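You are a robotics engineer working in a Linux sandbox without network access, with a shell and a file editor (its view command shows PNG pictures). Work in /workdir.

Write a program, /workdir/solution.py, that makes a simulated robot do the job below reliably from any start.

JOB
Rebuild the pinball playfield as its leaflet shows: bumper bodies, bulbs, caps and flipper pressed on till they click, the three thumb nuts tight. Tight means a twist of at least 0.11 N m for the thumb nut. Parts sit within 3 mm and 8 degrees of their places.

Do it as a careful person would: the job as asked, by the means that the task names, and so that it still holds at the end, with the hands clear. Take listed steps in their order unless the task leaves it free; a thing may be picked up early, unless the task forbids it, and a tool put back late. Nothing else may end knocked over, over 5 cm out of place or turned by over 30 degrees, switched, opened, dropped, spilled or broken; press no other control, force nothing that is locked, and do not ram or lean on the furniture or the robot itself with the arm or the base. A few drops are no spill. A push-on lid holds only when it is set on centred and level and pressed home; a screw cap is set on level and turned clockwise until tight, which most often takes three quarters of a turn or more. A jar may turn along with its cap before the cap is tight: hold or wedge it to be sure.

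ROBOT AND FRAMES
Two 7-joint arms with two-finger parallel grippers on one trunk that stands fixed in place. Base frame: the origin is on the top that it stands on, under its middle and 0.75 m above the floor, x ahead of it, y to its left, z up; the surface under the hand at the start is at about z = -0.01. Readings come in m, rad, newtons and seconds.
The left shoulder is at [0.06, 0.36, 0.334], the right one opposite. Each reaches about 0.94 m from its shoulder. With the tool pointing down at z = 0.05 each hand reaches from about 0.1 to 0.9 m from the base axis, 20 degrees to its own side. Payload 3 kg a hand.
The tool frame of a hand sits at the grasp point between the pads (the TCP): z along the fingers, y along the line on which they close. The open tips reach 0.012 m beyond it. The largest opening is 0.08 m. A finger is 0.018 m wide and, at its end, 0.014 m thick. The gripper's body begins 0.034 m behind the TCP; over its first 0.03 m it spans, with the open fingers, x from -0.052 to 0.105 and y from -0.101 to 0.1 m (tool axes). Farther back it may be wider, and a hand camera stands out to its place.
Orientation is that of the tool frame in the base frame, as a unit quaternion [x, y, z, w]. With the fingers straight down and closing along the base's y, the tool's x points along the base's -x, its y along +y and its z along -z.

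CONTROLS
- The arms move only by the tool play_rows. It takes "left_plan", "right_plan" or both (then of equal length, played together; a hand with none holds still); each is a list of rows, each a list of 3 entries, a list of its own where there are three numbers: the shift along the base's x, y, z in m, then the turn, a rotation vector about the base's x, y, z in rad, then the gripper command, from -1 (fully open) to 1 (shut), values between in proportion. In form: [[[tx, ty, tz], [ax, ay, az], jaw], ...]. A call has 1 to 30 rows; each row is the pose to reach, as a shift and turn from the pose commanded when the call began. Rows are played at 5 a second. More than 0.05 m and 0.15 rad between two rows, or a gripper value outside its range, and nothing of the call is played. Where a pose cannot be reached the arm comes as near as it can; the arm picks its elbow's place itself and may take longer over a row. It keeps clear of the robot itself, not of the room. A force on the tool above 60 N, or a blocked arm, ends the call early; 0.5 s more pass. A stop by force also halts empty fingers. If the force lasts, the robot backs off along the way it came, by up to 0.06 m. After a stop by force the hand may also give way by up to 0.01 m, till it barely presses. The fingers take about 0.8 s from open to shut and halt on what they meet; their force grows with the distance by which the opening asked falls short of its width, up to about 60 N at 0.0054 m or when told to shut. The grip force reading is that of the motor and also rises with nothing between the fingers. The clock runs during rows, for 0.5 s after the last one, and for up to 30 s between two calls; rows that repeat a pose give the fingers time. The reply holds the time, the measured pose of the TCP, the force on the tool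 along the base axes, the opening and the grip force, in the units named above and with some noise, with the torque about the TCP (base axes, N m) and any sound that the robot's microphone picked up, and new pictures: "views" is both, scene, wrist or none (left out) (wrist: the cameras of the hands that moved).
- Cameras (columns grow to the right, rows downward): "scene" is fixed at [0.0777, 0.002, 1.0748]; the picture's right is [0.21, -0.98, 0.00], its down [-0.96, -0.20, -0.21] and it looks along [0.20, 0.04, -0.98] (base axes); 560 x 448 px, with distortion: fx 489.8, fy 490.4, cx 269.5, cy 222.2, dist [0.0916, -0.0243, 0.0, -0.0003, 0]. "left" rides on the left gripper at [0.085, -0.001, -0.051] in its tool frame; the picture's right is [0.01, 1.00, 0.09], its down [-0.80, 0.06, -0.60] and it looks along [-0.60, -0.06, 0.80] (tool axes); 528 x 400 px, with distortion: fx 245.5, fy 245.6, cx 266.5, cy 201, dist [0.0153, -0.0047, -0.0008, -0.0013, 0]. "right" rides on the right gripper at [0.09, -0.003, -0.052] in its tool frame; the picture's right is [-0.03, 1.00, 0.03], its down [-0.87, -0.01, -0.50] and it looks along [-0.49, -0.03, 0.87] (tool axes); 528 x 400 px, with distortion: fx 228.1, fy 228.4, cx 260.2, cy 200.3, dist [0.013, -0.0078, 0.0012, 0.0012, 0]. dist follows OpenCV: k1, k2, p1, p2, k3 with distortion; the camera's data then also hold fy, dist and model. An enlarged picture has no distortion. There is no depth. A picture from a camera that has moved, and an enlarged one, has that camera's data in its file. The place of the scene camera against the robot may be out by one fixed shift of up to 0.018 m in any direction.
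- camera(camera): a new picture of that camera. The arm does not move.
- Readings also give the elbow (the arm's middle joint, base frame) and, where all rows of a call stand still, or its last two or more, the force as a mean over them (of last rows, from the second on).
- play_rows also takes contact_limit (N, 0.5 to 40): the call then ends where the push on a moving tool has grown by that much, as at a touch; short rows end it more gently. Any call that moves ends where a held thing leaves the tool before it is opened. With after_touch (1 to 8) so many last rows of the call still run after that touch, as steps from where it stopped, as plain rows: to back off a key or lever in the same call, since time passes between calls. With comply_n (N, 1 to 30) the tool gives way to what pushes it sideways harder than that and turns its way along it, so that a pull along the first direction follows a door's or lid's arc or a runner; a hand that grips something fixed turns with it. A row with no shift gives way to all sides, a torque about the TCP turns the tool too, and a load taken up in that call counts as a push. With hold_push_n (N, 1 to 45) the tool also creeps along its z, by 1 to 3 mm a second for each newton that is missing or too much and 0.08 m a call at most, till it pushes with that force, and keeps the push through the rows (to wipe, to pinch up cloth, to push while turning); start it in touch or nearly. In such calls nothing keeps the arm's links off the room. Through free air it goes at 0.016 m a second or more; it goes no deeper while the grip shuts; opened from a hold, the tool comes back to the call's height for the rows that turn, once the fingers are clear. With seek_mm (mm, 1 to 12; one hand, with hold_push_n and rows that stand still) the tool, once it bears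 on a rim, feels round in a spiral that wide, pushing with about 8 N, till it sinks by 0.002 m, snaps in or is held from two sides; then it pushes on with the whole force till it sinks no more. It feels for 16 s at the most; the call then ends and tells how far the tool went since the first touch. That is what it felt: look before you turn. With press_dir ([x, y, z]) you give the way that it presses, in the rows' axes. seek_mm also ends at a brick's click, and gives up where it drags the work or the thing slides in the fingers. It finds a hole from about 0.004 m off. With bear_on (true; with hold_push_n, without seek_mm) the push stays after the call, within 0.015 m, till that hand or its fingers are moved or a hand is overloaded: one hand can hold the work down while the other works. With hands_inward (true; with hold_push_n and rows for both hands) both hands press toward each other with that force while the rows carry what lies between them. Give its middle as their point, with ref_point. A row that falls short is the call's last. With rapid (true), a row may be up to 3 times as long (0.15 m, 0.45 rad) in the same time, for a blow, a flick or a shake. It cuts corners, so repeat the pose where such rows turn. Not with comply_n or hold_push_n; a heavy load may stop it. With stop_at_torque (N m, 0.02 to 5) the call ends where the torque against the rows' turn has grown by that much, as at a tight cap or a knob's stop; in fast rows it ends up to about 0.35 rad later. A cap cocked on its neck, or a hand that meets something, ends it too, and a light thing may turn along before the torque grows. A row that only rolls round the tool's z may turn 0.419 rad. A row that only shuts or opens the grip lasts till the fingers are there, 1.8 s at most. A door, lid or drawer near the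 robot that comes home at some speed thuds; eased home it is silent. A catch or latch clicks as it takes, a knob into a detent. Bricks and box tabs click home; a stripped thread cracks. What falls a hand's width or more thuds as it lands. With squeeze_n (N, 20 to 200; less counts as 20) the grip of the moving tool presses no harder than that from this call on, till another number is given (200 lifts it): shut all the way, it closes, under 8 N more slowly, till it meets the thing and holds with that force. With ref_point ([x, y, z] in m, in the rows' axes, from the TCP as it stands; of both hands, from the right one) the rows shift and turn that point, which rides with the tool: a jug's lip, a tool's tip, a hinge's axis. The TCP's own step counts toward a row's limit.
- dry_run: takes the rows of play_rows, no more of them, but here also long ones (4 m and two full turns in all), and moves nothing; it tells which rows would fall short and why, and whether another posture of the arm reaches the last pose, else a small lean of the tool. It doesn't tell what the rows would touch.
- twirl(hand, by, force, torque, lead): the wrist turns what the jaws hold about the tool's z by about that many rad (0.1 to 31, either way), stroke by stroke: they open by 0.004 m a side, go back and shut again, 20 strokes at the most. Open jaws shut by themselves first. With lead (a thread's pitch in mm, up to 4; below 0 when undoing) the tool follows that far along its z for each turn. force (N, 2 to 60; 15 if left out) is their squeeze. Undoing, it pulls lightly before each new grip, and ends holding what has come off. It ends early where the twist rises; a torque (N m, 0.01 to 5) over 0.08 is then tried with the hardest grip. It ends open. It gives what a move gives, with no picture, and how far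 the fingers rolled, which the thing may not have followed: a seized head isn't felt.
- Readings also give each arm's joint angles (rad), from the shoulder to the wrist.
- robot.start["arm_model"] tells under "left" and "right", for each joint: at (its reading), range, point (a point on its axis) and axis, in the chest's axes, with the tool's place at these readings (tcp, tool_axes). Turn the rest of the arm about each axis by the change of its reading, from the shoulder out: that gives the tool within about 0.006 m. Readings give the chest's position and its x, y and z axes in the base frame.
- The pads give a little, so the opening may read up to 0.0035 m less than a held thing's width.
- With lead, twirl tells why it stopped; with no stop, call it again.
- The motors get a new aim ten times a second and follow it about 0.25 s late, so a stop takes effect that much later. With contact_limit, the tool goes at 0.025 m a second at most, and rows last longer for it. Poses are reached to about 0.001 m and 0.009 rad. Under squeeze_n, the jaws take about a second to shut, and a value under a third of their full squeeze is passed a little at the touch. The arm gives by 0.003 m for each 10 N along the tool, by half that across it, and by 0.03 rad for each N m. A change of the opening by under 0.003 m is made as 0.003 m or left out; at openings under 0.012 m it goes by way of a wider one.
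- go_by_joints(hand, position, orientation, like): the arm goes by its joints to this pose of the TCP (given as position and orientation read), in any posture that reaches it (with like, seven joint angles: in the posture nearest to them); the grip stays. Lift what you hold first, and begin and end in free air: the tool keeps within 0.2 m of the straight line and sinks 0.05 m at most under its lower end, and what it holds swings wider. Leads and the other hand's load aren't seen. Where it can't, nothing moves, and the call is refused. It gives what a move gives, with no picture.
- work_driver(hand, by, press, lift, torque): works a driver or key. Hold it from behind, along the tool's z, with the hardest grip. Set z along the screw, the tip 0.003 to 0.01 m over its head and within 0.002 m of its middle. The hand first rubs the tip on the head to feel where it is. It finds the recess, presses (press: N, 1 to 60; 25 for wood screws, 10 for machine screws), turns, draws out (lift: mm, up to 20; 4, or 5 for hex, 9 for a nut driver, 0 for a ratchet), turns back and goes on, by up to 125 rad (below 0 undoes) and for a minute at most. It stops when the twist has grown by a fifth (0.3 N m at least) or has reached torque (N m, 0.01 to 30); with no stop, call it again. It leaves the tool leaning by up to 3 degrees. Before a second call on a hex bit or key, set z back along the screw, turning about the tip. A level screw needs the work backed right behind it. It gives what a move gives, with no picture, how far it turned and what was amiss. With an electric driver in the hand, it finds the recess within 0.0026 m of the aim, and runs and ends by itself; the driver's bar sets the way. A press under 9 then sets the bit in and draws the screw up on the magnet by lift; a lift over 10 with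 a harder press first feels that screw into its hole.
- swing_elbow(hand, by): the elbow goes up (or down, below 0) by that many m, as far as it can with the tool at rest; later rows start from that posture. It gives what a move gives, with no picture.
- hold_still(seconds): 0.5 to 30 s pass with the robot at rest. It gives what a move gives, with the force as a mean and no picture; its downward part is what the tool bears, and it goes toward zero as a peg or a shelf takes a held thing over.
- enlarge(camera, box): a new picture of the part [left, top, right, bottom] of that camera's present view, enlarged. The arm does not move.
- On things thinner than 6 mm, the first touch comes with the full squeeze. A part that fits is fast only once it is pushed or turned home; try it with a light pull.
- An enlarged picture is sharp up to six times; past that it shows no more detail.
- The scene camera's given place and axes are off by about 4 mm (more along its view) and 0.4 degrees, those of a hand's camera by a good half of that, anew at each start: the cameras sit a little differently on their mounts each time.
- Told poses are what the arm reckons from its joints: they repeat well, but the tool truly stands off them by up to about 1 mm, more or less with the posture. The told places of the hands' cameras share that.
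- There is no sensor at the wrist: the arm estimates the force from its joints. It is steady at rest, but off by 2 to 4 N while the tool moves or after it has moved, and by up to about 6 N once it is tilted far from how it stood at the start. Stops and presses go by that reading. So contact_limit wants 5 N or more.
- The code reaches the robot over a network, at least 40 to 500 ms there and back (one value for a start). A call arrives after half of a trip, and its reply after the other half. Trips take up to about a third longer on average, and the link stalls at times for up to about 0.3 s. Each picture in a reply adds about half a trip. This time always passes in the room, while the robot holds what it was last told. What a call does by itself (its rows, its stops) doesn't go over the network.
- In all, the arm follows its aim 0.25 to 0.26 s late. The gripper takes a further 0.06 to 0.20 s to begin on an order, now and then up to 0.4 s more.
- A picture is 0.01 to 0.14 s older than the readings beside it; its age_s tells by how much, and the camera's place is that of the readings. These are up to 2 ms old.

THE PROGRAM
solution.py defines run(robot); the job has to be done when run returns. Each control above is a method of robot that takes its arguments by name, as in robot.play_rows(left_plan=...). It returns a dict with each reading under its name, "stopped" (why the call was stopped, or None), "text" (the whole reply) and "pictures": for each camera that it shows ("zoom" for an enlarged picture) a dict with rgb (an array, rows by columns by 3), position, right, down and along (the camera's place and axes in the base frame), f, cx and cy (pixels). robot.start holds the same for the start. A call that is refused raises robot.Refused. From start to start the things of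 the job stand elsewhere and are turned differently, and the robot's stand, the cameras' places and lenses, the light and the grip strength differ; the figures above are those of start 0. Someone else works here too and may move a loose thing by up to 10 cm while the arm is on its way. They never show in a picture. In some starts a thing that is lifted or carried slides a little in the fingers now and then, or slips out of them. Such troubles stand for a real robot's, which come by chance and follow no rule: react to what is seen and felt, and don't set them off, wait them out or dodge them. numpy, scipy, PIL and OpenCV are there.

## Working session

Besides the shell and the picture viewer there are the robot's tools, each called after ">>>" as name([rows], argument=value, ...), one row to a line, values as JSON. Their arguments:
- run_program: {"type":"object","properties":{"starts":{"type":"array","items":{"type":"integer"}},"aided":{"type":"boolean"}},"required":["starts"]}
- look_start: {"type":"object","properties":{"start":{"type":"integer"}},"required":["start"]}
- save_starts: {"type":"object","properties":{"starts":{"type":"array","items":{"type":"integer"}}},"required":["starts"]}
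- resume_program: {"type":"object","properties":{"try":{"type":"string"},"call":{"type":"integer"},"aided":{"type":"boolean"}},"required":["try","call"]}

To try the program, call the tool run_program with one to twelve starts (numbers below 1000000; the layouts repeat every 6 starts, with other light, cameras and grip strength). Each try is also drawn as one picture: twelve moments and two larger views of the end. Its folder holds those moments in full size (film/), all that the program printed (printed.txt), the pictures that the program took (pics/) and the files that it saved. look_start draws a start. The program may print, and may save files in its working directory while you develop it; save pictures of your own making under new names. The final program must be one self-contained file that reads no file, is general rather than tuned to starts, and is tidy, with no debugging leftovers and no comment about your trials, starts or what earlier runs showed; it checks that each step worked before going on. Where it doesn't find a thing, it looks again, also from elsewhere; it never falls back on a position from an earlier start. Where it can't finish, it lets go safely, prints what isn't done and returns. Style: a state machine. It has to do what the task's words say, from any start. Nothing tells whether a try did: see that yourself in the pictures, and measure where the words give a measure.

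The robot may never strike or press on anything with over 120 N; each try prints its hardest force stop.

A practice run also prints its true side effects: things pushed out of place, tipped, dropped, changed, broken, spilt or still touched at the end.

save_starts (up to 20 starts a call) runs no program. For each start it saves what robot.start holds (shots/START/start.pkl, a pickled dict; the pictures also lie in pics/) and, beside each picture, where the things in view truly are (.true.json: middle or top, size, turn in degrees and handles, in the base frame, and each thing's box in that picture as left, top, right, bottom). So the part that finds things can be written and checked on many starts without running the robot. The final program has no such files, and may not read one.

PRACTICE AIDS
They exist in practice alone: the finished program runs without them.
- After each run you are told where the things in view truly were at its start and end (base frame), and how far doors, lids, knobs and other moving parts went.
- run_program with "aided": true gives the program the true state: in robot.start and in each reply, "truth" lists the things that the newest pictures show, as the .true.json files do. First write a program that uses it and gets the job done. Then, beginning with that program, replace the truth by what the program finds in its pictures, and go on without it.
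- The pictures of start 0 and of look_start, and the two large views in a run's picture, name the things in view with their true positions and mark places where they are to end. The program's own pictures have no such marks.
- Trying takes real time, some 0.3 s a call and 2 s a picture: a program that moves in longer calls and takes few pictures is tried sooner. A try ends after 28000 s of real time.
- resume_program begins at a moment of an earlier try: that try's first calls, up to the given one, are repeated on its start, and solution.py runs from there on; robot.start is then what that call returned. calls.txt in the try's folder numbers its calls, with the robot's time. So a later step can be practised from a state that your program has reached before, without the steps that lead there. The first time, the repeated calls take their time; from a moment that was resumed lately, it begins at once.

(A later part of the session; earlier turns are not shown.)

>>> run_program(starts=[0,4], aided=true)

```text
start 0: the program ran to its end; ended at 1675 s after 1047 calls; force stops 0; side effects: pin post2 was dropped, not set down; picture: runs/021_start0/film.png
truly, at the start (base frame, m): bumper skirt middle [0.358, 0.244, -0.003], turned -80.0 degrees; bumper ring middle [0.52, -0.174, 0.023], turned -93.0 degrees; bumper skirt middle [0.3, 0.359, -0.003], turned -139.0 degrees; bumper ring middle [0.515, -0.26, 0.023], turned -93.0 degrees; green post middle [0.169, 0.181, 0.003], turned 95.0 degrees; green post middle [0.249, 0.134, 0.003], turned 88.0 degrees; green post middle [0.207, 0.061, 0.003], turned 57.0 degrees; slingshot shield middle [0.365, -0.18, 0.002], turned -93.0 degrees; purple target middle [0.444, -0.256, 0.017], turned -93.0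 degrees; red bumper body middle [0.451, 0.198, 0.009], turned 68.0 degrees; white bulb middle [0.45, -0.146, 0.012], turned 87.0 degrees; red bumper cap middle [0.539, 0.195, 0.001], turned 77.0 degrees; blue bumper body middle [0.442, 0.298, 0.009], turned 66.0 degrees; white bulb middle [0.447, -0.189, 0.012], turned 87.0 degrees; blue bumper cap middle [0.632, 0.329, 0.001], turned 63.0 degrees; thumb nut middle [0.17, -0.008, -0.003], turned 115.0 degrees
truly, at the end (base frame, m): bumper skirt middle [0.439, 0.114, 0.035], turned -93.0 degrees; bumper ring middle [0.44, 0.115, 0.032], turned -93.0 degrees; bumper skirt middle [0.444, 0.027, 0.035], turned -93.0 degrees; bumper ring middle [0.488, -0.364, 0.019], turned 45.0 degrees; green post middle [0.34, -0.054, 0.041], turned 66.0 degrees; green post middle [0.402, -0.058, 0.041], turned 60.0 degrees; green post middle [0.235, -0.013, -0.003], turned 10.0 degrees; slingshot shield middle [0.365, -0.18, 0.002], turned -93.0 degrees; purple target middle [0.457, -0.049, 0.038], turned -92.0 degrees; red bumper body middle [0.439, 0.115, 0.061], turned 71.0 degrees; red bumper cap middle [0.439, 0.115, 0.085], turned 71.0 degrees; blue bumper body middle [0.442, 0.298, 0.009], turned 66.0 degrees; white bulb middle [0.447, -0.189, 0.012], turned 87.0 degrees; blue bumper cap middle [0.632, 0.329, 0.001], turned 63.0 degrees; thumb nut middle [0.17, -0.008, -0.003], turned 115.0 degrees; thumb nut middle [0.244, -0.072, -0.003], turned 121.0 degrees
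[97] dropper: dropped skirt
[118] approach: the skirt is not where it was
[184] dropper: dropped skirt
[248] dropper: dropped ring
[337] dropper: dropped ring
[395] choose: no hand can take the ring
[397] choose: no hand can take the ring
[399] choose: no hand can take the ring
[401] choose: no hand can take the ring
[403] choose: no hand can take the ring
[405] choose: no hand can take the ring
[407] choose: no hand can take the ring
[409] choose: no hand can take the ring
[411] choose: no hand can take the ring
[413] choose: no hand can take the ring
[415] choose: no hand can take the ring
[416] SKIP chrome ring at (17, 52)
[430] dropper: dropped body
[492] dropper: dropped bulb
solution.py:1203: UserWarning: Gimbal lock detected. Setting third angle to zero since it is not possible to uniquely determine all angles.
  fits = [fit_shape(shape, [view], start, spread, max(1.5, shape.radius / 20), blockers, least=least)
[581] dropper: dropped cap
[645] dropper: dropped target
[821] dropper: dropped flipper
[886] dropper: dropped post
[939] dropper: dropped post
[1023] choose: no hand can take the post
[1025] choose: no hand can take the post
[1027] choose: no hand can take the post
[1029] choose: no hand can take the post
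[1031] choose: no hand can take the post
[1033] choose: no hand can take the post
[1035] choose: no hand can take the post
[1037] choose: no hand can take the post
[1039] choose: no hand can take the post
[1041] choose: no hand can take the post
[1043] choose: no hand can take the post
[1045] choose: no hand can take the post
[1046] SKIP green post at (70, -72)
calls 1047 t 1675.2 cpu 422

start 4: the program ran to its end; ended at 2306 s after 1572 calls; force stops 0; side effects: the hand isn't clear of pin nut0; picture: runs/021_start4/film.png
truly, at the start (base frame, m): bumper skirt middle [0.331, 0.252, -0.002], turned -63.0 degrees; bumper ring middle [0.506, -0.158, 0.025], turned -91.0 degrees; bumper skirt middle [0.295, 0.397, -0.002], turned -126.0 degrees; bumper ring middle [0.504, -0.248, 0.025], turned -91.0 degrees; green post middle [0.235, 0.284, 0.004], turned 109.0 degrees; green post middle [0.219, 0.109, 0.004], turned 54.0 degrees; green post middle [0.146, 0.111, 0.004], turned 114.0 degrees; slingshot shield middle [0.344, -0.17, 0.003], turned -91.0 degrees; purple target middle [0.429, -0.246, 0.02], turned -91.0 degrees; red bumper body middle [0.415, 0.236, 0.011], turned 84.0 degrees; white bulb middle [0.432, -0.132, 0.014], turned 89.0 degrees; red bumper cap middle [0.491, 0.27, 0.003], turned 97.0 degrees; blue bumper body middle [0.43, 0.36, 0.011], turned 104.0 degrees; white bulb middle [0.431, -0.176, 0.014], turned 89.0 degrees; blue bumper cap middle [0.528, 0.384, 0.003], turned 108.0 degrees; thumb nut middle [0.198, -0.056, -0.002], turned 120.0 degrees
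truly, at the end (base frame, m): bumper skirt middle [0.415, 0.129, 0.038], turned -91.0 degrees; bumper ring middle [0.415, 0.128, 0.035], turned -91.0 degrees; bumper skirt middle [0.423, 0.037, 0.038], turned 89.0 degrees; bumper ring middle [0.423, 0.037, 0.035], turned -91.0 degrees; green post middle [0.298, -0.013, 0.044], turned -99.0 degrees; green post middle [0.38, -0.052, 0.044], turned 127.0 degrees; slingshot shield middle [0.339, -0.033, 0.059], turned -92.0 degrees; purple target middle [0.439, -0.041, 0.041], turned -92.0 degrees; red bumper body middle [0.415, 0.129, 0.065], turned 85.0 degrees; red bumper cap middle [0.415, 0.129, 0.09], turned 82.0 degrees; blue bumper body middle [0.423, 0.037, 0.065], turned 56.0 degrees; blue bumper cap middle [0.423, 0.037, 0.09], turned 73.0 degrees; thumb nut middle [0.381, -0.052, 0.068], turned -173.0 degrees; thumb nut middle [0.238, 0.014, -0.002], turned 89.0 degrees; thumb nut middle [0.266, -0.146, -0.002], turned 94.0 degrees; white flipper middle [0.344, -0.066, 0.039], turned 31.0 degrees
[90] approach: the skirt is not where it was
[120] dropper: dropped skirt
[177] dropper: dropped skirt
[239] dropper: dropped ring
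[331] dropper: dropped ring
[421] dropper: dropped body
[494] dropper: dropped body
[562] dropper: dropped bulb
solution.py:1203: UserWarning: Gimbal lock detected. Setting third angle to zero since it is not possible to uniquely determine all angles.
  fits = [fit_shape(shape, [view], start, spread, max(1.5, shape.radius / 20), blockers, least=least)
[699] dropper: dropped bulb
[836] dropper: dropped cap
[898] dropper: dropped cap
[964] dropper: dropped target
[1029] dropper: dropped flipper
[1056] dropper: the flipper has slipped out of the fingers
[1119] choose: no hand can take the flipper
[1121] choose: no hand can take the flipper
[1123] choose: no hand can take the flipper
[1125] choose: no hand can take the flipper
[1127] choose: no hand can take the flipper
[1129] choose: no hand can take the flipper
[1131] choose: no hand can take the flipper
[1133] choose: no hand can take the flipper
[1135] choose: no hand can take the flipper
[1137] choose: no hand can take the flipper
[1138] SKIP white flipper at (26, -56)
[1151] dropper: dropped post
[1240] dropper: dropped post
[1295] dropper: dropped post
[1473] dropper: dropped shield
[1527] dropper: dropped nut
[1572] Traceback (most recent call last):
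  File "solution.py", line 1936, in run
    job.run()
    ~~~~~~~^^
  File "solution.py", line 1143, in run
    state = state()
  File "solution.py", line 1899, in w
    try: out = g(self)
               ~^^^^^^
  File "solution.py", line 1734, in tighten
    arm.roll(wrist - arm.joints[6])
    ^^^^^^^^
AttributeError: 'Arm' object has no attribute 'roll'

calls 1572 t 2306.0 cpu 490
```

```bash
cd /workdir && sed -i 's/arm.roll(wrist - arm.joints\[6\])/arm.turn_wrist(wrist)/' src/g_job.py && for r in 0 4; do echo "--- $r"; awk '/^== find_lost/{f=1;n0=$NF} /^== choose/{ if(f) print "found", n0, $NF, last; f=0} /fit#/{last=$0} /   plan/{ if ($2>9) print $0} /^!!/{ if ($0!~/no hand|dropper/) print $0}' runs/021_start$r/log.txt | sed -E 's/ +/ /g; s/ d \[.*//; s/(\.[0-9])[0-9]/\1/g' | cut -c1-150; done
```

```text
--- 0
found 102) 113) fit#59 skirt 0.9 [358.0 243.4 -10.2 -79.7 0.0 -0.0]
!! approach: the skirt is not where it was
found 124) 135) fit#77 skirt 0.9 [395.9 330.5 -9.2 -78.9 -0.4 -0.1 ]
found 189) 202) fit#100 skirt 0.9 [300.0 358.6 -9.9 44.0 0.2 0.0]
found 252) 298) fit#166 ring 0.1 [ 515.2 -173.6 61.1 1.1 0.0 -0.1]
found 343) 392) fit#237 ring 0.1 [ 480.4 -365.3 11.7 26.0 0.0 -0.0]
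!! SKIP chrome ring at (17, 52)
found 433) 444) fit#261 body 0.2 [ 423.5 188.3 -4.6 -158.6 -50.3 -3.6]
found 495) 528) fit#338 bulb 0.5 [ 443.4 -146.8 8.9 -93.0 0.5 -0.0]
found 584) 595) fit#368 cap 0.3 [546.1 192.6 -13.9 -55.1 -63.3 9.1]
found 650) 777) fit#509 target 0.2 [480.6 -36.2 0.1 -93.1 0.3 -1.3]
found 826) 837) fit#542 flipper 0.2 [ 275.6 -167.7 -21.8 -3.9 5.7 -95.1]
found 890) 901) fit#573 post 0.0 [207.6 50.9 33.5 -54.7 -89.9 8.0]
found 944) 997) fit#661 post 0.2 [238.7 -17.5 11.6 86.2 -0.0 179.8]
!! SKIP green post at (70, -72)
--- 4
!! approach: the skirt is not where it was
found 96) 107) fit#68 skirt 0.9 [390.6 292.1 -8.7 117.2 0.1 0.2]
found 125) 136) fit#85 skirt 0.9 [390.4 292.4 -8.7 118.1 0.1 0.3]
found 182) 197) fit#109 skirt 0.9 [ 295.2 396.2 -8.6 -125.9 -0.2 -0.1 ]
 plan 9.1 left MOUNT [296.9 396.7 10.7 9.1 30. -0. ] [ 420.9 35.4 50.6 -136.3 30. 0. ] cpu 2.0
found 244) 292) fit#178 ring 0.2 [ 502.8 -150.9 60.4 -84.1 0.5 0.1]
found 336) 382) fit#245 ring 0.2 [ 500.4 -258.6 52.3 -125.4 -8.1 41.9]
found 425) 436) fit#276 body 0.1 [393.1 237.4 19.5 170.1 -50.1 7.0]
found 499) 510) fit#308 body 0.1 [455.8 352.3 -23.6 -6.9 -47.9 2.5]
found 566) 651) fit#446 bulb 0.5 [ 425.5 -199.9 4.7 -91.3 0.0 0.0]
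 plan 22.9 right MOUNT [ 426.4 -207.2 25.1 98.9 -18. 0. ] [413.3 36.9 98.0 178.6 71.7 0. ] cpu 0.9
found 704) 716) fit#475 bulb 0.4 [ 427.0 -214.9 3.7 -90.7 0.3 0.6]
 plan 47.9 right SET DOWN [ 426.2 -215.7 21.3 61.0 -0. -0. ] [282.0 111.9 44.1 178.6 0.2 0.0] cpu 6.7
found 736) 783) fit#531 bulb 0.3 [284.5 111.7 26.7 -92.4 0.2 0.0]
 plan 14.1 right MOUNT [274.9 111.2 46.9 0.3 -18. 0. ] [413.2 36.9 97.9 178.6 72.3 0. ] cpu 1.3
found 839) 850) fit#561 cap 0.1 [496.2 277.5 40.8 81.4 -87.8 0.2]
found 901) 912) fit#591 cap 0.2 [534.5 423.9 -3.3 -55.0 -63.0 4.7]
found 968) 988) fit#631 target 0.4 [ 418.7 -225.2 12.8 -4.3 -89.5 93.5]
found 1034) 1044) fit#662 flipper 0.3 [ 263.8 -267.5 12.9 -101.0 -0.9 179.2]
 plan 17.6 right SET DOWN [ 280.5 -253.8 8.1 -36.2 50. -0. ] [297.1 123.7 47.3 25.3 -39.8 0. ] cpu 1.6
found 1060) 1118) fit#745 flipper 0.3 [361.6 -56.0 20. 18.5 -0.0 0.3]
!! SKIP white flipper at (26, -56)
found 1155) 1202) fit#820 post 0.2 [ 205.4 114.5 2.4 89.7 -0.1 -179.1]
found 1244) 1255) fit#851 post 0.2 [225.1 300.2 7.5 120.6 -73.0 -0.3]
 plan 17.0 right SET DOWN [188.8 114.3 6.3 169.5 44. 0. ] [284.4 140.2 54.7 58.6 -45.8 0. ] cpu 1.4
found 1299) 1346) fit#918 post 0.2 [141.0 123.0 -24.1 -90.5 -0.1 0.4]
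 plan 31.0 right SET DOWN [137.9 135.2 3.7 94.0 -0. 0. ] [153.1 110.0 4.2 -1.3 0.0 0.0] cpu 8.0
found 1365) 1412) fit#979 post 0.3 [ 137.7 112.7 -1.8 163.5 -21.8 -172.5]
 plan 17.6 left SET DOWN [156.8 110.4 6.6 -1.3 44. 0. ] [299.4 121.1 54.7 43.6 -46.1 -0. ] cpu 2.6
 plan 13.1 left SET DOWN [ 324.3 -173.3 15.5 -28.7 15. -0. ] [293.0 109.8 45.7 16.1 15. 0. ] cpu 0.7
found 1477) 1489) fit#1005 shield 0.9 [ 342.9 -170.9 1.1 -89.9 0.1 0.0]
 plan 12.0 left MOUNT [ 314.0 -171.4 16.5 179.9 30. -0. ] [310.0 -31.8 72.6 178.6 30. 0. ] cpu 0.7
found 1533) 1544) fit#1038 nut 0.3 [204.7 -54.9 -14.9 12.8 -65.9 1.5]
!! Traceback (most recent call last):
```

```bash
cd /workdir && wc -l src/* && cat src/g_job.py
```

```text
    7 src/0_head.py
  164 src/a_geom.py
  152 src/b_kit.py
  189 src/c_vision.py
  202 src/d_arm.py
  149 src/e_scene.py
  231 src/f_plan.py
  709 src/g_job.py
  109 src/z_debug.py
 1912 total
# ---------------------------------------------------------------------------
# The state machine: each state is a method that returns the next state
# ---------------------------------------------------------------------------

ON_TABLE = (5, 5, 0.7, 0.5, 0.5, 8)         # spreads for fit_shape
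IN_SLOT = (3, 3, 0.4, 0.5, 0.5, 0.3)
ASKEW = (5, 5, 6, 8, 8, 8)
NEAR_ZONES = ((-240, 170), (-250, -20), (-150, -190), (80, -190), (270, -110), (260, 70))
FAR_ZONES = ((0, 0), (0, 140), (-400, 150), (-400, -60), (-300, -220), (0, -260), (230, -260), (430, -120),
             (430, 100))
SURE = 0.7
TRIES = 12                  # at one step
NUT_TORQUE = 0.16           # N m
NUT_LEAD = 1.0


class Job:
    def __init__(self, robot):
        self.sounds = []            # what was heard since the part was set into its seat
        self.arms = self.left, self.right = [Arm(robot, name, self.sounds) for name in ("left", "right")]
        self.arm = None             # the arm at work; the other one is parked
        self.scene = None
        self.steps = list(LEAFLET_STEPS)
        self.tries = 0
        self.plan = None
        self.failures = []          # the plans that have failed at this step
        self.in_hand = None         # the held part's pose in the tool frame
        self.lost = []              # the parts that are no longer where they were
        self.sights = []            # the points looked at from above, each with the direction to the camera
        self.goal = None            # where the held part is to go, as seen from close by

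    @property
    def step(self):
        return self.steps[0]

    @property
    def kind(self):
        return KINDS[self.step.name]

    @property
    def clicked(self):
        """A click says that the part is home, a pop that it has come off again."""
        return bool(self.sounds) and self.sounds[-1] != "pop"

    def run(self):
        state = self.find_playfield
        while state:
            try:
                state = state()
            except Trouble as trouble:
                print(f"{state.__name__}: {trouble}")
                self.tries += 1
                if state == self.finish:
                    state = self.report
                else:
                    state = self.recover if self.tries < TRIES + 3 else self.finish

    # Moving about

    def travel(self, goal):
        arm = self.arm
        if self.scene is None:
            path = [frame for a, b in itertools.pairwise([arm.tool] + arm.arc(arm.tool, goal, 8)) for frame in line(a, b)]
        elif self.in_hand is None:
            path = self.scene.route(arm, goal)
        else:
            path = self.scene.route(arm, goal, self.plan.part, apply(self.in_hand, self.plan.part.shape.corners))
        arm.play(path)
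        self.check_grip()
        if norm(arm.tool[:3, 3] - goal[:3, 3]) > 15 or norm(turn_between(arm.tool, goal)) > 0.1:
            raise Trouble(f"the {arm.name} hand did not arrive ({arm.stopped})")

    def park(self):
        self.travel(self.arm.home)
        if abs(self.arm.joints[2]) > 0.6:
            self.arm.unwind()

    def use(self, arm):
        if self.arm not in (None, arm):
            self.park()
        self.arm = arm

    def view_from_above(self, point, distance, again=False):
        """Bring a camera over a point; with again, from another side than last time. Tells whether it could."""
        last = [way for spot, way in self.sights if again and norm(spot - point) < 40][-1:]
        options = []
        for arm, roll, tilt in itertools.product(self.arms, range(-135, 136, 45), (12, -15)):
            tool = arm.aimed(point, distance, roll, tilt)
            way = unit(apply(tool, arm.mount[:3, 3]) - point)
            if tool[2, 3] > self.scene.cruise + TIP:
                cost = arm.strain(tool) + 3 * self.scene.terrain().tightness(arm, pose(z=-15) @ tool, 80)
                cost += abs(arm.side * roll - arm.to_polar(arm.tool)[3]) / 100 + 2 * (arm is not self.arm) + (tilt < 0)
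                options.append((cost + sum(15 * max(0, 0.6 - norm(way - other)) for other in last), arm, tool, way))
        for cost, arm, tool, way in sorted(options, key=lambda option: option[0])[:6]:
            if cost < np.inf:
                self.use(arm)
                if arm.can_follow(arm.arc(self.scene.above(arm.tool), tool, 6)):
                    arm.set_opening(80)
                    self.travel(tool)
                    self.sights.append((point, way))
                    return True
        return False

    # Finding things

    def best_fit(self, shape, view, guesses, reach, spread, but=None, least=0.7, **options):
        blockers = self.arm.fingers() + (self.scene.blockers(but) if self.scene else [])
        starts = search_shape(shape, view, guesses, reach, blockers if reach < 10 else (), **options)
        fits = [fit_shape(shape, [view], start, spread, max(1.5, shape.radius / 20), blockers, least=least)
                for start in starts]
        return max(fits, key=lambda fit: fit.support, default=Fit(guesses[0]))

    def find_playfield(self):
        for self.arm in self.arms:
            self.arm.move(pose(min(0, 470 - self.arm.tool[0, 3]), 0, max(0, 380 - self.arm.tool[2, 3])) @ self.arm.tool)
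        self.arm = self.left
        shape = Shape(*playfield())
        for arm, x, y in ((self.right, 400, 20), (self.right, 400, -160), (self.left, 400, 180), (self.left, 500, 0)):
            self.use(arm)
            self.travel(arm.aimed((x, y, 30), 400, 75, 5))
            view = arm.look((x, y, 30), 230)
            guesses = [pose(x, y, z, yaw) for z in (5, 30, 55) for yaw in range(0, 360, 5)]
            fit = self.best_fit(shape, view, guesses, 140, (10, 10, 30, 0.5, 0.5, 5))
            if fit.support > 0.6:
                self.scene = Scene(fit.pose, 1.0, self.arms)
                return self.measure_playfield
        raise Trouble("the playfield is not in sight")

    def measure_playfield(self):
        """One picture can't tell size from distance: a second one from elsewhere does."""
        arm, board = self.arm, self.scene.board
        eye = apply(arm.tool, arm.mount[:3, 3])
        self.travel(arm.aimed(board.pose[:3, 3], 340, 75, -20))
        view = arm.look(board.pose[:3, 3], 150)
        options = []
        for scale in np.arange(0.85, 1.16, 0.03):
            guess = pose(*((scale - 1) * (board.pose[:3, 3] - eye))) @ board.pose
            fit = fit_shape(Shape(*playfield(), scale), [view], guess, (3, 3, 3, 0.5, 0.5, 0.5), 6, arm.fingers())
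            options.append((fit.support - norm(fit.pose[:3, 3] - guess[:3, 3]) / 20, scale, fit))
        _, scale, fit = max(options, key=lambda option: option[0])
        if fit.support < 0.6:
            raise Trouble("the playfield was not seen a second time")
        self.scene = Scene(pose(*fit.pose[:3, 3], yaw_of(fit.pose)), scale, self.arms)
        return self.calibrate

    def calibrate(self):
        """Solve for both cameras' mounts and the playfield's pose and size, from views all round it."""
        scene, board = self.scene, self.scene.board
        corners = scene.scale * rect(200, 160, 0)
        seen = []
        for arm in (self.arm, *(other for other in self.arms if other is not self.arm)):
            self.use(arm)
            for distance, roll, tilt in ((260, 130, -25), (200, 70, 0), (350, 10, 15), (250, -40, -25), (220, -110, 5)):
                tool = arm.aimed(board.pose[:3, 3], distance, roll, tilt)
                if arm.strain(tool) + scene.terrain().tightness(arm, pose(z=-15) @ tool, 80) > 8:
                    continue
                self.travel(tool)
                view = arm.look(board.pose[:3, 3], 125)
                fit = fit_shape(board.shape, [view], board.pose, (9, 9, 9, 2, 2, 2), 9, arm.fingers())
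                fit = fit_shape(board.shape, [view], fit.pose, (9, 9, 9, 2, 2, 2), 2, arm.fingers())
                if fit.support > 0.6:
                    seen.append((arm, camera_pose(view.picture), apply(inv(view.camera) @ fit.pose, corners)))

        def unpack(x):
            mounts = {arm: twist(six * (1, 1, 1, 1e-3, 1e-3, 1e-3)) for arm, six in zip(self.arms, (x[5:11], x[11:]))}
            return pose(*x[:3]) @ board.pose @ pose(yaw=x[3]), 1 + x[4] / 100, mounts

        def misfit(x):
            frame, size, mounts = unpack(x)
            gaps = [apply(camera @ mounts[arm], size * local) - apply(frame, size * corners) for arm, camera, local in seen]
            return np.r_[np.ravel(gaps), x[5:] / 10]

        if any(sum(arm is other for other, _, _ in seen) < 3 for arm in self.arms):
            raise Trouble("too few views of the playfield to calibrate the cameras")
        solution = least_squares(misfit, np.zeros(17), loss="soft_l1", f_scale=0.5)
        frame, size, mounts = unpack(solution.x)
        for arm in self.arms:
            arm.correction = mounts[arm]
        self.scene = Scene(frame, scene.scale * size, self.arms)
        return self.find_leaflet

    def find_leaflet(self):
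        scene, arm = self.scene, self.arm
        behind = scene.on_board((-50, 190, -BOARD_HEIGHT))
        guesses = [behind @ pose(yaw=yaw) for yaw in (0, -6, 6)]
        shapes = [Shape(LEAFLET, (), size) for size in np.arange(0.91, 1.16, 0.03)]
        for roll in (90, 60, 120):
            self.travel(arm.aimed(behind[:3, 3], 450, roll, -20))
            view = arm.look(behind[:3, 3], 1000)
            fits = {shape: self.best_fit(shape, view, guesses, 140, (30, 30, 1, 0.3, 0.3, 2)) for shape in shapes}
            shape, fit = max(fits.items(), key=lambda item: item[1].support)
            if fit.support > 0.55:
                scene.things.append(Thing("leaflet", shape, fit.pose))
                return self.find_tray
        raise Trouble("the leaflet, which the hands have to keep clear of, was not found")

    def find_tray(self):
        scene = self.scene
        shape = Shape(TRAY, (), scene.scale)
        for again, zone in itertools.product((False, True), NEAR_ZONES[::-1]):
            spot = scene.on_board((*zone, -BOARD_HEIGHT))
            if self.view_from_above(spot[:3, 3], 340, again):
                guesses = [spot @ pose(yaw=yaw) for yaw in range(0, 360, 5)]
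                view = self.arm.look(spot[:3, 3], 170)
                fit = self.best_fit(shape, view, guesses, 90, (10, 10, 0.3, 0.1, 0.1, 5), detail=55, keep=8)
                if fit.support > 0.4:
                    scene.things.append(Thing("tray", shape, pose(*fit.pose[:2, 3], scene.table, yaw_of(fit.pose))))
                    self.look_in_tray()
                    return self.survey
        raise Trouble("the tray was not found")

    def look_in_tray(self):
        scene = self.scene
        for name, colour in scene.missing():
            for frame in scene.slots(name):
                if all(norm(thing.pose[:3, 3] - frame[:3, 3]) > 10 for thing in scene.named(name)):
                    part = Thing(name, scene.shapes[name], frame, colour, loose=True)
                    view = self.close_look(part, 9)
                    fit = self.best_fit(part.shape, view, [frame], 5, IN_SLOT, least=0.4)
                    if fit.support > 0.55:
                        self.note(replace(part, pose=fit.pose), view)

    def close_look(self, part, margin):
        return self.arm.look(part.centre, 1.2 * part.shape.radius + margin)

    def note(self, part, view):
        """Add a part to the scene, if it has its colour and is not known yet; tells whether it was added."""
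        scene = self.scene
        new = all(norm(part.centre - other.centre) > 8 for other in scene.named(part.name))
        if new and colour_share(view, part.shape, part.pose, part.colour) > 0.15:
            scene.things.append(part)
            part.pose = scene.settled(part, view.eye)
        return part in scene.things

    def likely_spots(self, view, point, name, colour):
        """The places on the table round a point where the colours hint at such a part."""
        scene, shape = self.scene, self.scene.shapes[name]
        radius = min(shape.radius, 25) * view.pixels_per_mm(point)
        pixels = likely_pixels(view, colour, radius, self.arm.fingers() + scene.blockers())[:8]
        for spot in (view.on_level(pixel, scene.table + max(0.7 * shape.top, 12)) for pixel in pixels):
            if norm(spot - point) < 230 and not hidden(spot[None], view.eye, scene.blockers())[0]:
                yield np.r_[spot[:2], scene.table]

    def identify(self, names, colour, spot):
        """Look closely at a spot, and note which of these parts stands there."""
        scene = self.scene
        parts = [Thing(name, scene.shapes[name], pose(*spot), colour, loose=True) for name in names]
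        largest = max(parts, key=lambda part: part.shape.radius)
        reach = min(8 + 0.8 * largest.shape.radius, 32)
        view, fits = self.close_look(largest, 0.7 * reach + 4), {}
        for part in parts:
            guesses, spread = scene.lying_poses(part.name, [spot]), ON_TABLE
            if part.name == "shield":       # it lies on its stand, or half on it
                guesses += [pose(z=10) @ guess for guess in guesses] + scene.lying_poses(part.name, [spot], lean=10)
                spread = ASKEW
            fits[part] = self.best_fit(part.shape, view, guesses, reach, spread)
        part, fit = max(fits.items(), key=lambda item: item[1].support)
        part.pose = fit.pose
        if fit.support > SURE and self.note(part, view):
            scene.pick_up_places.append(np.r_[part.centre[:2], scene.table])

    def look_over(self, point):
        """Search the table round a point for the parts that are missing."""
        def names(colour):
            return [name for name, other in self.scene.missing() if other == colour]

        view = self.arm.look(point, 160)
        for colour in dict.fromkeys(colour for _, colour in self.scene.missing()):
            for spot in self.likely_spots(view, point, names(colour)[0], colour):
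                if names(colour):
                    self.identify(names(colour), colour, spot)

    def see_again(self, part, prior):
        """Measure a known part once more; tells whether it is still there, for all that can be seen."""
        askew = part.name == "shield"
        spread = (3, 3, 3, 4, 4, 5) if askew else (3, 3, 0.4, 0.5, 0.5, self.yaw_spread(part, 5))
        view = self.close_look(part, 8)
        fit = self.best_fit(part.shape, view, [prior], 5, spread, part, least=0.4)
        if fit.support > 0.45:
            part.pose = fit.pose
            if askew:
                part.pose = self.scene.settled(part, view.eye)
            return True
        in_sight = view.outline(part.shape, prior, self.arm.fingers() + self.scene.blockers(part))[0]
        return len(in_sight) < 0.4 * len(part.shape.visible(prior, view.eye))
< truncated lines 297-386 >
...k(replace(part, pose=guesses[0][0].pose), 25), scene.blockers()
        fits = []
        for guess, spread in guesses[:6]:
            ray = unit(apply(guess.pose, shape.centre) - first.eye)
            start = self.best_fit(shape, second, [pose(*(d * ray)) @ guess.pose for d in range(-36, 37, 2)], 0.5, spread)
            frame = fit_shape(shape, [first, second], start.pose, (5, 5, 8, *spread[3:]), 2, blockers).pose
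            support = np.mean([fit_shape(shape, [view], frame, (0.5,) * 6, 1, blockers, least=0.6).support
                               for view in (first, second)])
            fits.append(Fit(frame, support - 0.07 * (spread is ASKEW) - 0.02 * fallen(frame)))
        fit = max(fits, key=lambda fit: fit.support)
        return fit.support > 0.55 and self.note(replace(part, pose=fit.pose), first)

    def lose(self, part):
        if part in self.scene.things:
            self.scene.things.remove(part)
            self.lost.append(part)

    # Taking a part

    def planner(self):
        return Planner(self.scene, self.step, self.arm, self.failures)

    def choose(self):
        self.plan = None
        if not self.steps or self.tries >= TRIES:
            return self.finish
        if self.lost:
            return self.find_lost_part
        if not self.scene.spares(self.step):
            return self.find_part
        planner = self.planner()
        for plan in planner.plans():
            self.use(plan.arm)
            if planner.in_reach(plan):
                self.plan = plan
                return self.approach
        self.park()
        raise Trouble(f"no hand can take the {self.step.name}")

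    def approach(self):
        """Come down over the part, looking at it twice on the way: it may have been moved."""
        arm, plan, part = self.arm, self.plan, self.plan.part
        expected = part.pose
        arm.set_opening(plan.opening)
        self.travel(self.scene.above(plan.pick))
        for clearance in (10, 3):
            if not self.see_again(part, expected) or norm(part.pose[:3, 3] - expected[:3, 3]) > 4:
                raise Trouble(f"the {part.name} is not where it was")
            tool = part.pose @ plan.hold
            over = apply(part.pose, part.shape.corners)[:, 2].max() - (tool[2, 3] - TIP) + clearance
            if not arm.move(pose(z=over) @ tool, 12.0):
                raise Trouble(f"the hand was stopped over the {part.name} ({arm.stopped})")
        if part.name != "nut" and plan.action == MOUNT and self.planner().is_seated(part, 2.5):
            self.goal = plan.goal
            return self.press if self.kind.clicks else self.verify
        return self.drag if plan.action == DRAG else self.grip

    def drag(self):
        arm, plan = self.arm, self.plan
        arm.move(pose(z=-4) @ plan.pick, 3.0, contact_limit=6)
        arm.push(10)
        arm.move(pose(*(plan.goal - plan.part.pose)[:2, 3]) @ arm.tool, 3.0, hold_push_n=10)
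        arm.ease_off()
        arm.rise(30, 10.0)
        plan.part.pose = plan.goal
        self.lose(plan.part)
        self.tries += 1
        return self.look_again

    def grip(self):
        arm, plan, part = self.arm, self.plan, self.plan.part
        tool = part.pose @ plan.hold
        if not arm.move(tool, 5.0, contact_limit=9) and arm.tool[2, 3] > tool[2, 3] + 2:
            raise Trouble(f"the fingers were stopped beside the {part.name}")
        arm.ease_off()
        arm.set_opening(0)
        arm.stay(2, squeeze_n=200)
        self.in_hand = inv(arm.tool) @ part.pose
        self.in_hand[1, 3] = inv(plan.hold)[1, 3]
        plan.hold = inv(self.in_hand)
        if part.name == "nut" and plan.action == MOUNT and self.planner().is_seated(part, self.kind.entry + 1):
            self.goal = plan.goal
            return self.start_thread
        if not (-7 < arm.width - plan.width < 2 and arm.rise(18, 5.0, contact_limit=40)):
            self.let_go()
            self.lose(part)
            raise Trouble(f"the fingers did not get the {part.name} free")
        arm.rise(max(0.0, -part.shape.corners[:, 2].min() - 10), 10.0)
        return self.carry

    def check_grip(self):
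        if self.in_hand is not None and self.arm.width < min(self.plan.width - 7, 0.6 * self.plan.width):
            self.plan.part.pose = self.arm.tool @ self.in_hand
            self.in_hand = None
            self.lose(self.plan.part)
            raise Trouble(f"the {self.step.name} has slipped out of the fingers")

    def carry(self):
        plan = self.plan
        self.check_grip()
        self.travel(self.scene.above(plan.goal @ plan.hold, plan.load))
        if not self.see_held_part():
            return self.set_down if plan.action == SET_DOWN else self.change_grip
        slide = self.in_hand @ plan.hold
        if norm(slide[:3, 3]) > 2 or norm(turn_between(pose(), slide)) > 0.07:
            plan.hold, plan.pick = inv(self.in_hand), self.arm.tool
            if plan.action == MOUNT:
                better = self.planner().best_goal(plan, self.planner().seats, MOUNT)
                if better.cost == np.inf or (plan.part.name == "nut" and norm(plan.hold[:2, 2]) > 0.07):
                    return self.change_grip
                self.plan = better
                return self.carry
        return self.align if plan.action == MOUNT else self.set_down

    def see_held_part(self):
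        """Measure how the part sits between the fingers; tells whether that worked."""
        arm, shape = self.arm, self.plan.part.shape
        to_hand, prior = inv(arm.tool @ DOWN), DOWN @ inv(self.plan.hold)
        view = arm.look(apply(arm.tool @ self.in_hand, shape.centre), 1.15 * shape.radius + 8)
        view = View(view.picture, to_hand @ view.camera)
        blockers = [(other, to_hand @ frame) for other, frame in arm.fingers() + self.scene.blockers(self.plan.part)]
        yaw = 0.01 if self.kind.period == ROUND else 3
        fits = [fit_shape(shape, [view], prior, (self.plan.width / 30, 0.5, 0.5, 1, 2, yaw), 1.5, blockers)]
        slid = [twist((0, 0, -drop, 0, pitch, 0)) @ prior for drop in (0, 3, 6, 10) for pitch in np.arange(-1, 1.1, 0.1)]
        fits += [fit_shape(shape, [view], start, (2, 1, 3, 2, 5, yaw), 1.5, blockers, least=0.4)
                 for start in search_shape(shape, view, slid, 5, blockers)]
        fit = max(fits, key=lambda fit: fit.support + 0.12 * (fit is fits[0]) - norm((fit.pose - prior)[:3, 3]) / 50)
        if fit.support > 0.45:
            self.in_hand = DOWN @ fit.pose
        return fit.support > 0.45

    def change_grip(self):
        planner = self.planner()
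        plan = planner.best_goal(self.plan, planner.rests(self.plan.part), SET_DOWN)
        if plan.cost == np.inf:
            raise Trouble(f"there is no room to set the {self.step.name} down")
        self.plan = plan
        return self.carry

    def set_down(self):
        self.goal = self.plan.goal
        self.lower_to(12 - (0 if fallen(self.goal) else self.plan.part.shape.corners[:, 2].min()), 12.0)
        self.sink_in()
        self.let_go()
        if fallen(self.goal):           # it may roll
            self.lose(self.plan.part)
        self.tries += 1
        return self.choose

    def let_go(self):
        arm = self.arm
        arm.ease_off()
        self.plan.part.pose, self.in_hand = arm.tool @ self.in_hand, None
        arm.set_opening(max(self.plan.width + 5, arm.width + 6, 14))
        arm.stay(2)
        arm.rise(25, 12.0)

    # Mounting it

    def offset(self):
        """Where the held part is from its seat."""
        return (self.arm.tool @ self.in_hand - self.goal)[:3, 3]

    def see_seat(self):
        """Measure where the seat is from here: this cancels the errors of the arm and the camera."""
        scene, arm = self.scene, self.arm
        view = arm.look(scene.on_board((*self.step.seat[:2], 0))[:3, 3], 95)
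        blockers = arm.fingers() + scene.blockers(scene.board)
        fit = fit_shape(scene.board.shape, [view], scene.board.pose, (1, 1, 1, 0.15, 0.15, 0.3), 2, blockers)
        if fit.support < 0.45:
            raise Trouble("the playfield is not where it was")
        self.goal = fit.pose @ inv(scene.board.pose) @ self.plan.goal

    def lower_to(self, height, stride, **options):
        done = self.arm.move(pose(z=height) @ self.goal @ inv(self.in_hand), stride, **options)
        self.check_grip()
        return done

    def align(self):
        entry = self.kind.entry * self.scene.scale
        self.goal = self.plan.goal
        if not (self.lower_to(entry + 20, 12.0) and self.lower_to(entry + 8, 4.0, contact_limit=8)):
            raise Trouble("the hand was stopped over the seat")
        self.see_held_part()
        self.see_seat()
        for height in (4, 2):
            self.lower_to(entry + height, 2.0)
        return self.start_thread if self.step.name == "nut" else self.insert

    def feel_down(self):
        """Lower the part till it meets something; slowly where its seat is near."""
        for height, stride in ((5, 2.5), (-2, 1.0)):
            if not self.arm.rise(min(0.0, height - self.offset()[2]), stride, contact_limit=8):
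                break
        self.arm.push(12)
        self.check_grip()

    def sink_in(self):
        """Lower the part along its guide; where it catches, feel round for the way in."""
        for _ in range(4):
            self.feel_down()
            height = self.offset()[2]
            if height < (3.5 if self.kind.clicks else 2):
                return
            self.arm.push(12, seek_mm=2.5)
            if norm(self.offset()[:2]) > 3 or self.offset()[2] > height - 1.5:
                break
        raise Trouble(f"the {self.step.name} stopped {self.offset()[2]:.0f} mm above its place")

    def insert(self):
        self.sounds.clear()
        self.sink_in()
        self.let_go()
        return self.press if self.kind.clicks else self.verify

    def press(self):
        """Press the part home with the finger tips: in the grip it may slide before it clicks."""
        arm, opening = self.arm, self.kind.hollow * self.scene.scale
        self.plan.part.pose = self.goal
        tool = self.planner().pressing_pose(arm, self.plan.part, opening)
        self.travel(self.scene.above(tool))
        arm.set_opening(opening)
        arm.stay(1)
        arm.move(pose(z=8) @ tool, 10.0)
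        heard = len(self.sounds)
        arm.move(pose(z=-3) @ tool, 1.5, contact_limit=6)
        arm.push(12)
        if arm.tool[2, 3] < tool[2, 3] + 5:
            for force in (28, 45):
                if len(self.sounds) == heard:
                    arm.push(force, lean=0.22)
            if not self.clicked:
                arm.rise(-GIVE * 10, 0.7)
        arm.ease_off()
        arm.rise(20, 10.0)
        arm.set_opening(self.plan.width + 15)
        arm.stay(1)
        if not self.clicked:
            raise Trouble(f"the {self.step.name} did not click")
        return self.verify

    def start_thread(self):
        self.arm.rise(-self.offset()[2], 1.5, contact_limit=6)
        self.arm.push(5)
        self.check_grip()
        if self.offset()[2] > self.kind.entry * self.scene.scale + 2:
            raise Trouble("the nut did not get down to its stud")
        self.plan.part.pose, self.in_hand = self.arm.tool @ self.in_hand, None
        return self.tighten

    def tighten(self):
        """Run the nut down. The hand wanders as it twirls, so it is set right again every two turns."""
        arm, plan = self.arm, self.plan
        wrist, (x, y, z) = arm.joints[6], arm.tool[:3, 3]
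        lowest = (self.goal @ plan.hold)[2, 3]
        for _ in range(8):
            arm.call("twirl", hand=arm.name, by=4 * np.pi, force=20, torque=NUT_TORQUE, lead=NUT_LEAD)
            tight = "twist" in str(arm.stopped)
            z = max(lowest, z - NUT_LEAD * float(arm.reply.get("fingers rolled", 0)) / (2 * np.pi))
            arm.set_opening(plan.width + 9)
            if tight:
                break
            arm.move(pose(x, y, z, yaw_of(arm.tool @ DOWN)) @ DOWN, 1.0)
        plan.part.pose = pose(z=z - lowest) @ self.goal
        arm.rise(25, 12.0)
        arm.turn_wrist(wrist)
        if not tight:
            raise Trouble("the nut did not come tight")
        return self.verify

    def verify(self):
        part = self.plan.part
        part.pose = self.goal
        view = self.close_look(part, 8)
        spread = (0.7, 0.7, 3, 2, 2, self.yaw_spread(part, 3))
        blockers = self.arm.fingers() + self.scene.blockers(part)
        rocks = part.name == "ring"         # on its two rods, till the body that follows it centres it
        leans = (0, -0.05, 0.05, -0.1, 0.1) if rocks else (0,)
        guesses = [self.goal @ twist((0, 0, 0, lean, 0, 0), (0, 0, -30)) for lean in leans]
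        fit = max((fit_shape(part.shape, [view], guess, spread, reach, blockers) for guess in guesses for reach in (1.5, 3)),
                  key=lambda fit: fit.support)
        error = (fit.pose - self.goal)[:3, 3]
        if fit.support < 0.45 or norm(error[:2]) > (5 if rocks else 2.5) or abs(error[2]) > 2.5:
            self.lose(part)
            raise Trouble(f"the {part.name} is not in its seat")
        part.pose, part.loose = self.plan.goal, False
        self.steps.pop(0)
        self.tries, self.failures = 0, []
        self.sounds.clear()
        return self.choose

    # Trouble and the end

    def recover(self):
        if self.scene is None or not self.scene.named("tray"):
            self.scene = None
            return self.find_playfield
        self.arm.ease_off()
        if self.plan:
            self.failures.append(self.plan)
        jammed = "out of reach" in str(self.arm.stopped)
        self.arm.move(self.scene.above(self.arm.tool, None if self.in_hand is None else self.plan.load), 8.0)
        if jammed:
            self.arm.unwind()
        if self.in_hand is None:
            return self.look_again if self.plan else self.choose
        return self.change_grip if sum(plan is self.plan for plan in self.failures) > 1 else self.carry

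    def look_again(self):
        """See whether the part and those round it are still there."""
        scene, part = self.scene, self.plan.part
        spot = np.r_[part.centre[:2], scene.table]
        near = [thing for thing in scene.things if thing.loose and norm((thing.centre - spot)[:2]) < 120]
        if not self.view_from_above(spot, 330):
            self.lose(part)
            return self.choose
        for thing in near:
            if not self.see_again(thing, thing.pose):
                self.lose(thing)
        return self.choose

    def finish(self):
        if self.in_hand is not None:
            self.arm.rise(self.scene.table - self.arm.tool[2, 3], 5.0, contact_limit=7)
            self.let_go()
        self.park()
        return self.report

    def report(self):
        for step in self.steps:
            print(f"not done: {step}")


def run(robot):
    Job(robot).run()
```

```bash
cd /workdir && sed -n 295,390p src/g_job.py
```

```text
        while spots and wanted():
            spots.sort(key=lambda spot: -norm(spot[:2] - self.arm.tool[:2, 3]))
            spot = spots.pop()
            if self.view_from_above(spot, 330, again):
                look(spot)

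    def survey(self):
        self.search(NEAR_ZONES, self.scene.missing, self.look_over)
        return self.choose

    def find_part(self):
        """Look for the step's part from other sides and farther out, and at last for one that has fallen over."""
        def wanted():
            return not self.scene.spares(self.step)

        for again in (False, True):
            if wanted() and self.step.name in TRAY_SLOTS:
                if self.view_from_above(self.scene.named("tray")[0].centre, 300, again):
                    self.look_in_tray()
            self.search(NEAR_ZONES, wanted, self.look_over, True)
            self.search(FAR_ZONES, wanted, self.look_over, again)
        part = Thing(self.step.name, self.scene.shapes[self.step.name], pose(), self.step.colour, loose=True)
        self.search(NEAR_ZONES + FAR_ZONES, wanted, lambda spot: self.comb(part, spot, 0, []))
        if wanted():
            print(f"no {self.step.colour} {self.step.name} was found")
            return self.finish
        return self.choose

    # Finding a part that has fallen or was moved: it may lie any way up, and on anything

    def find_lost_part(self):
        part, dismissed = self.lost.pop(0), []
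        spot = np.r_[part.centre[:2], self.scene.table]
        for again in (False, True, True):
            if self.view_from_above(spot, 330, again) and self.comb(part, spot, 130, dismissed):
                break
        return self.choose

    def comb(self, part, point, radius, dismissed):
        """Try the likely spots and a grid round a point, then inspect the best; tells whether the part was found."""
        grid = [point + (*shift, 0) for shift in itertools.product(range(-160, 161, 40), repeat=2) if norm(shift) < radius]
        grid.sort(key=lambda spot: norm(spot - point))
        leads = []
        for spot in [*grid[:1], *self.likely_spots(self.arm.look(point, 200), point, part.name, part.colour), *grid[1:]]:
            support, lead = self.glance(part, spot)
            if support > 0.3 and all(norm(lead.centre - place) > 15 for place in dismissed):
                leads.append((support, lead))
                if support > 0.8:
                    break
        for _ in range(3):
            if leads:
                best = max(leads, key=lambda lead: lead[0])[1]
                if self.inspect(best):
                    return True
                dismissed.append(best.centre)
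                leads = [lead for lead in leads if norm(lead[1].centre - best.centre) > 15]
        return False

    def glance(self, part, spot):
        """How well the part fits what lies near a spot, and the part as it would lie there."""
        scene, points = self.scene, self.scene.supports(spot)
        guesses = [frame for lie in (ON_FOOT, *KINDS[part.name].lies) for frame in scene.lying_poses(part.name, points, lie)]
        view = self.close_look(replace(part, pose=guesses[0]), 30)
        fit = self.best_fit(part.shape, view, guesses + scene.guided_poses(part.name, spot), 25, ASKEW, keep=6)
        coloured = colour_share(view, part.shape, fit.pose, part.colour) > 0.15
        return fit.support * coloured, replace(part, pose=fit.pose)

    def inspect(self, part):
        """Look from two sides, which tells whether the part is there, how it lies and how high."""
        scene, shape, points = self.scene, part.shape, self.scene.supports(part.centre)
        groups = [(scene.lying_poses(part.name, points, lie, lean), ASKEW if lean else ON_TABLE)
                  for lie in (ON_FOOT, *KINDS[part.name].lies) for lean in (0, 20)]
        groups += [(scene.guided_poses(part.name, part.centre), IN_SLOT), ([part.pose], ASKEW)]
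        if not self.view_from_above(part.centre, 240):
            return False
        first = self.close_look(part, 25)
        guesses = [(self.best_fit(shape, first, frames, 20, spread), spread) for frames, spread in groups if frames]
        guesses.sort(key=lambda guess: -guess[0].support)
        if guesses[0][0].support < 0.5 or not self.view_from_above(part.centre, 240, again=True):
            return False
        second, blockers = self.close_look(replace(part, pose=guesses[0][0].pose), 25), scene.blockers()
        fits = []
        for guess, spread in guesses[:6]:
            ray = unit(apply(guess.pose, shape.centre) - first.eye)
            start = self.best_fit(shape, second, [pose(*(d * ray)) @ guess.pose for d in range(-36, 37, 2)], 0.5, spread)
            frame = fit_shape(shape, [first, second], start.pose, (5, 5, 8, *spread[3:]), 2, blockers).pose
            support = np.mean([fit_shape(shape, [view], frame, (0.5,) * 6, 1, blockers, least=0.6).support
                               for view in (first, second)])
            fits.append(Fit(frame, support - 0.07 * (spread is ASKEW) - 0.02 * fallen(frame)))
        fit = max(fits, key=lambda fit: fit.support)
        return fit.support > 0.55 and self.note(replace(part, pose=fit.pose), first)

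    def lose(self, part):
        if part in self.scene.things:
            self.scene.things.remove(part)
            self.lost.append(part)
```

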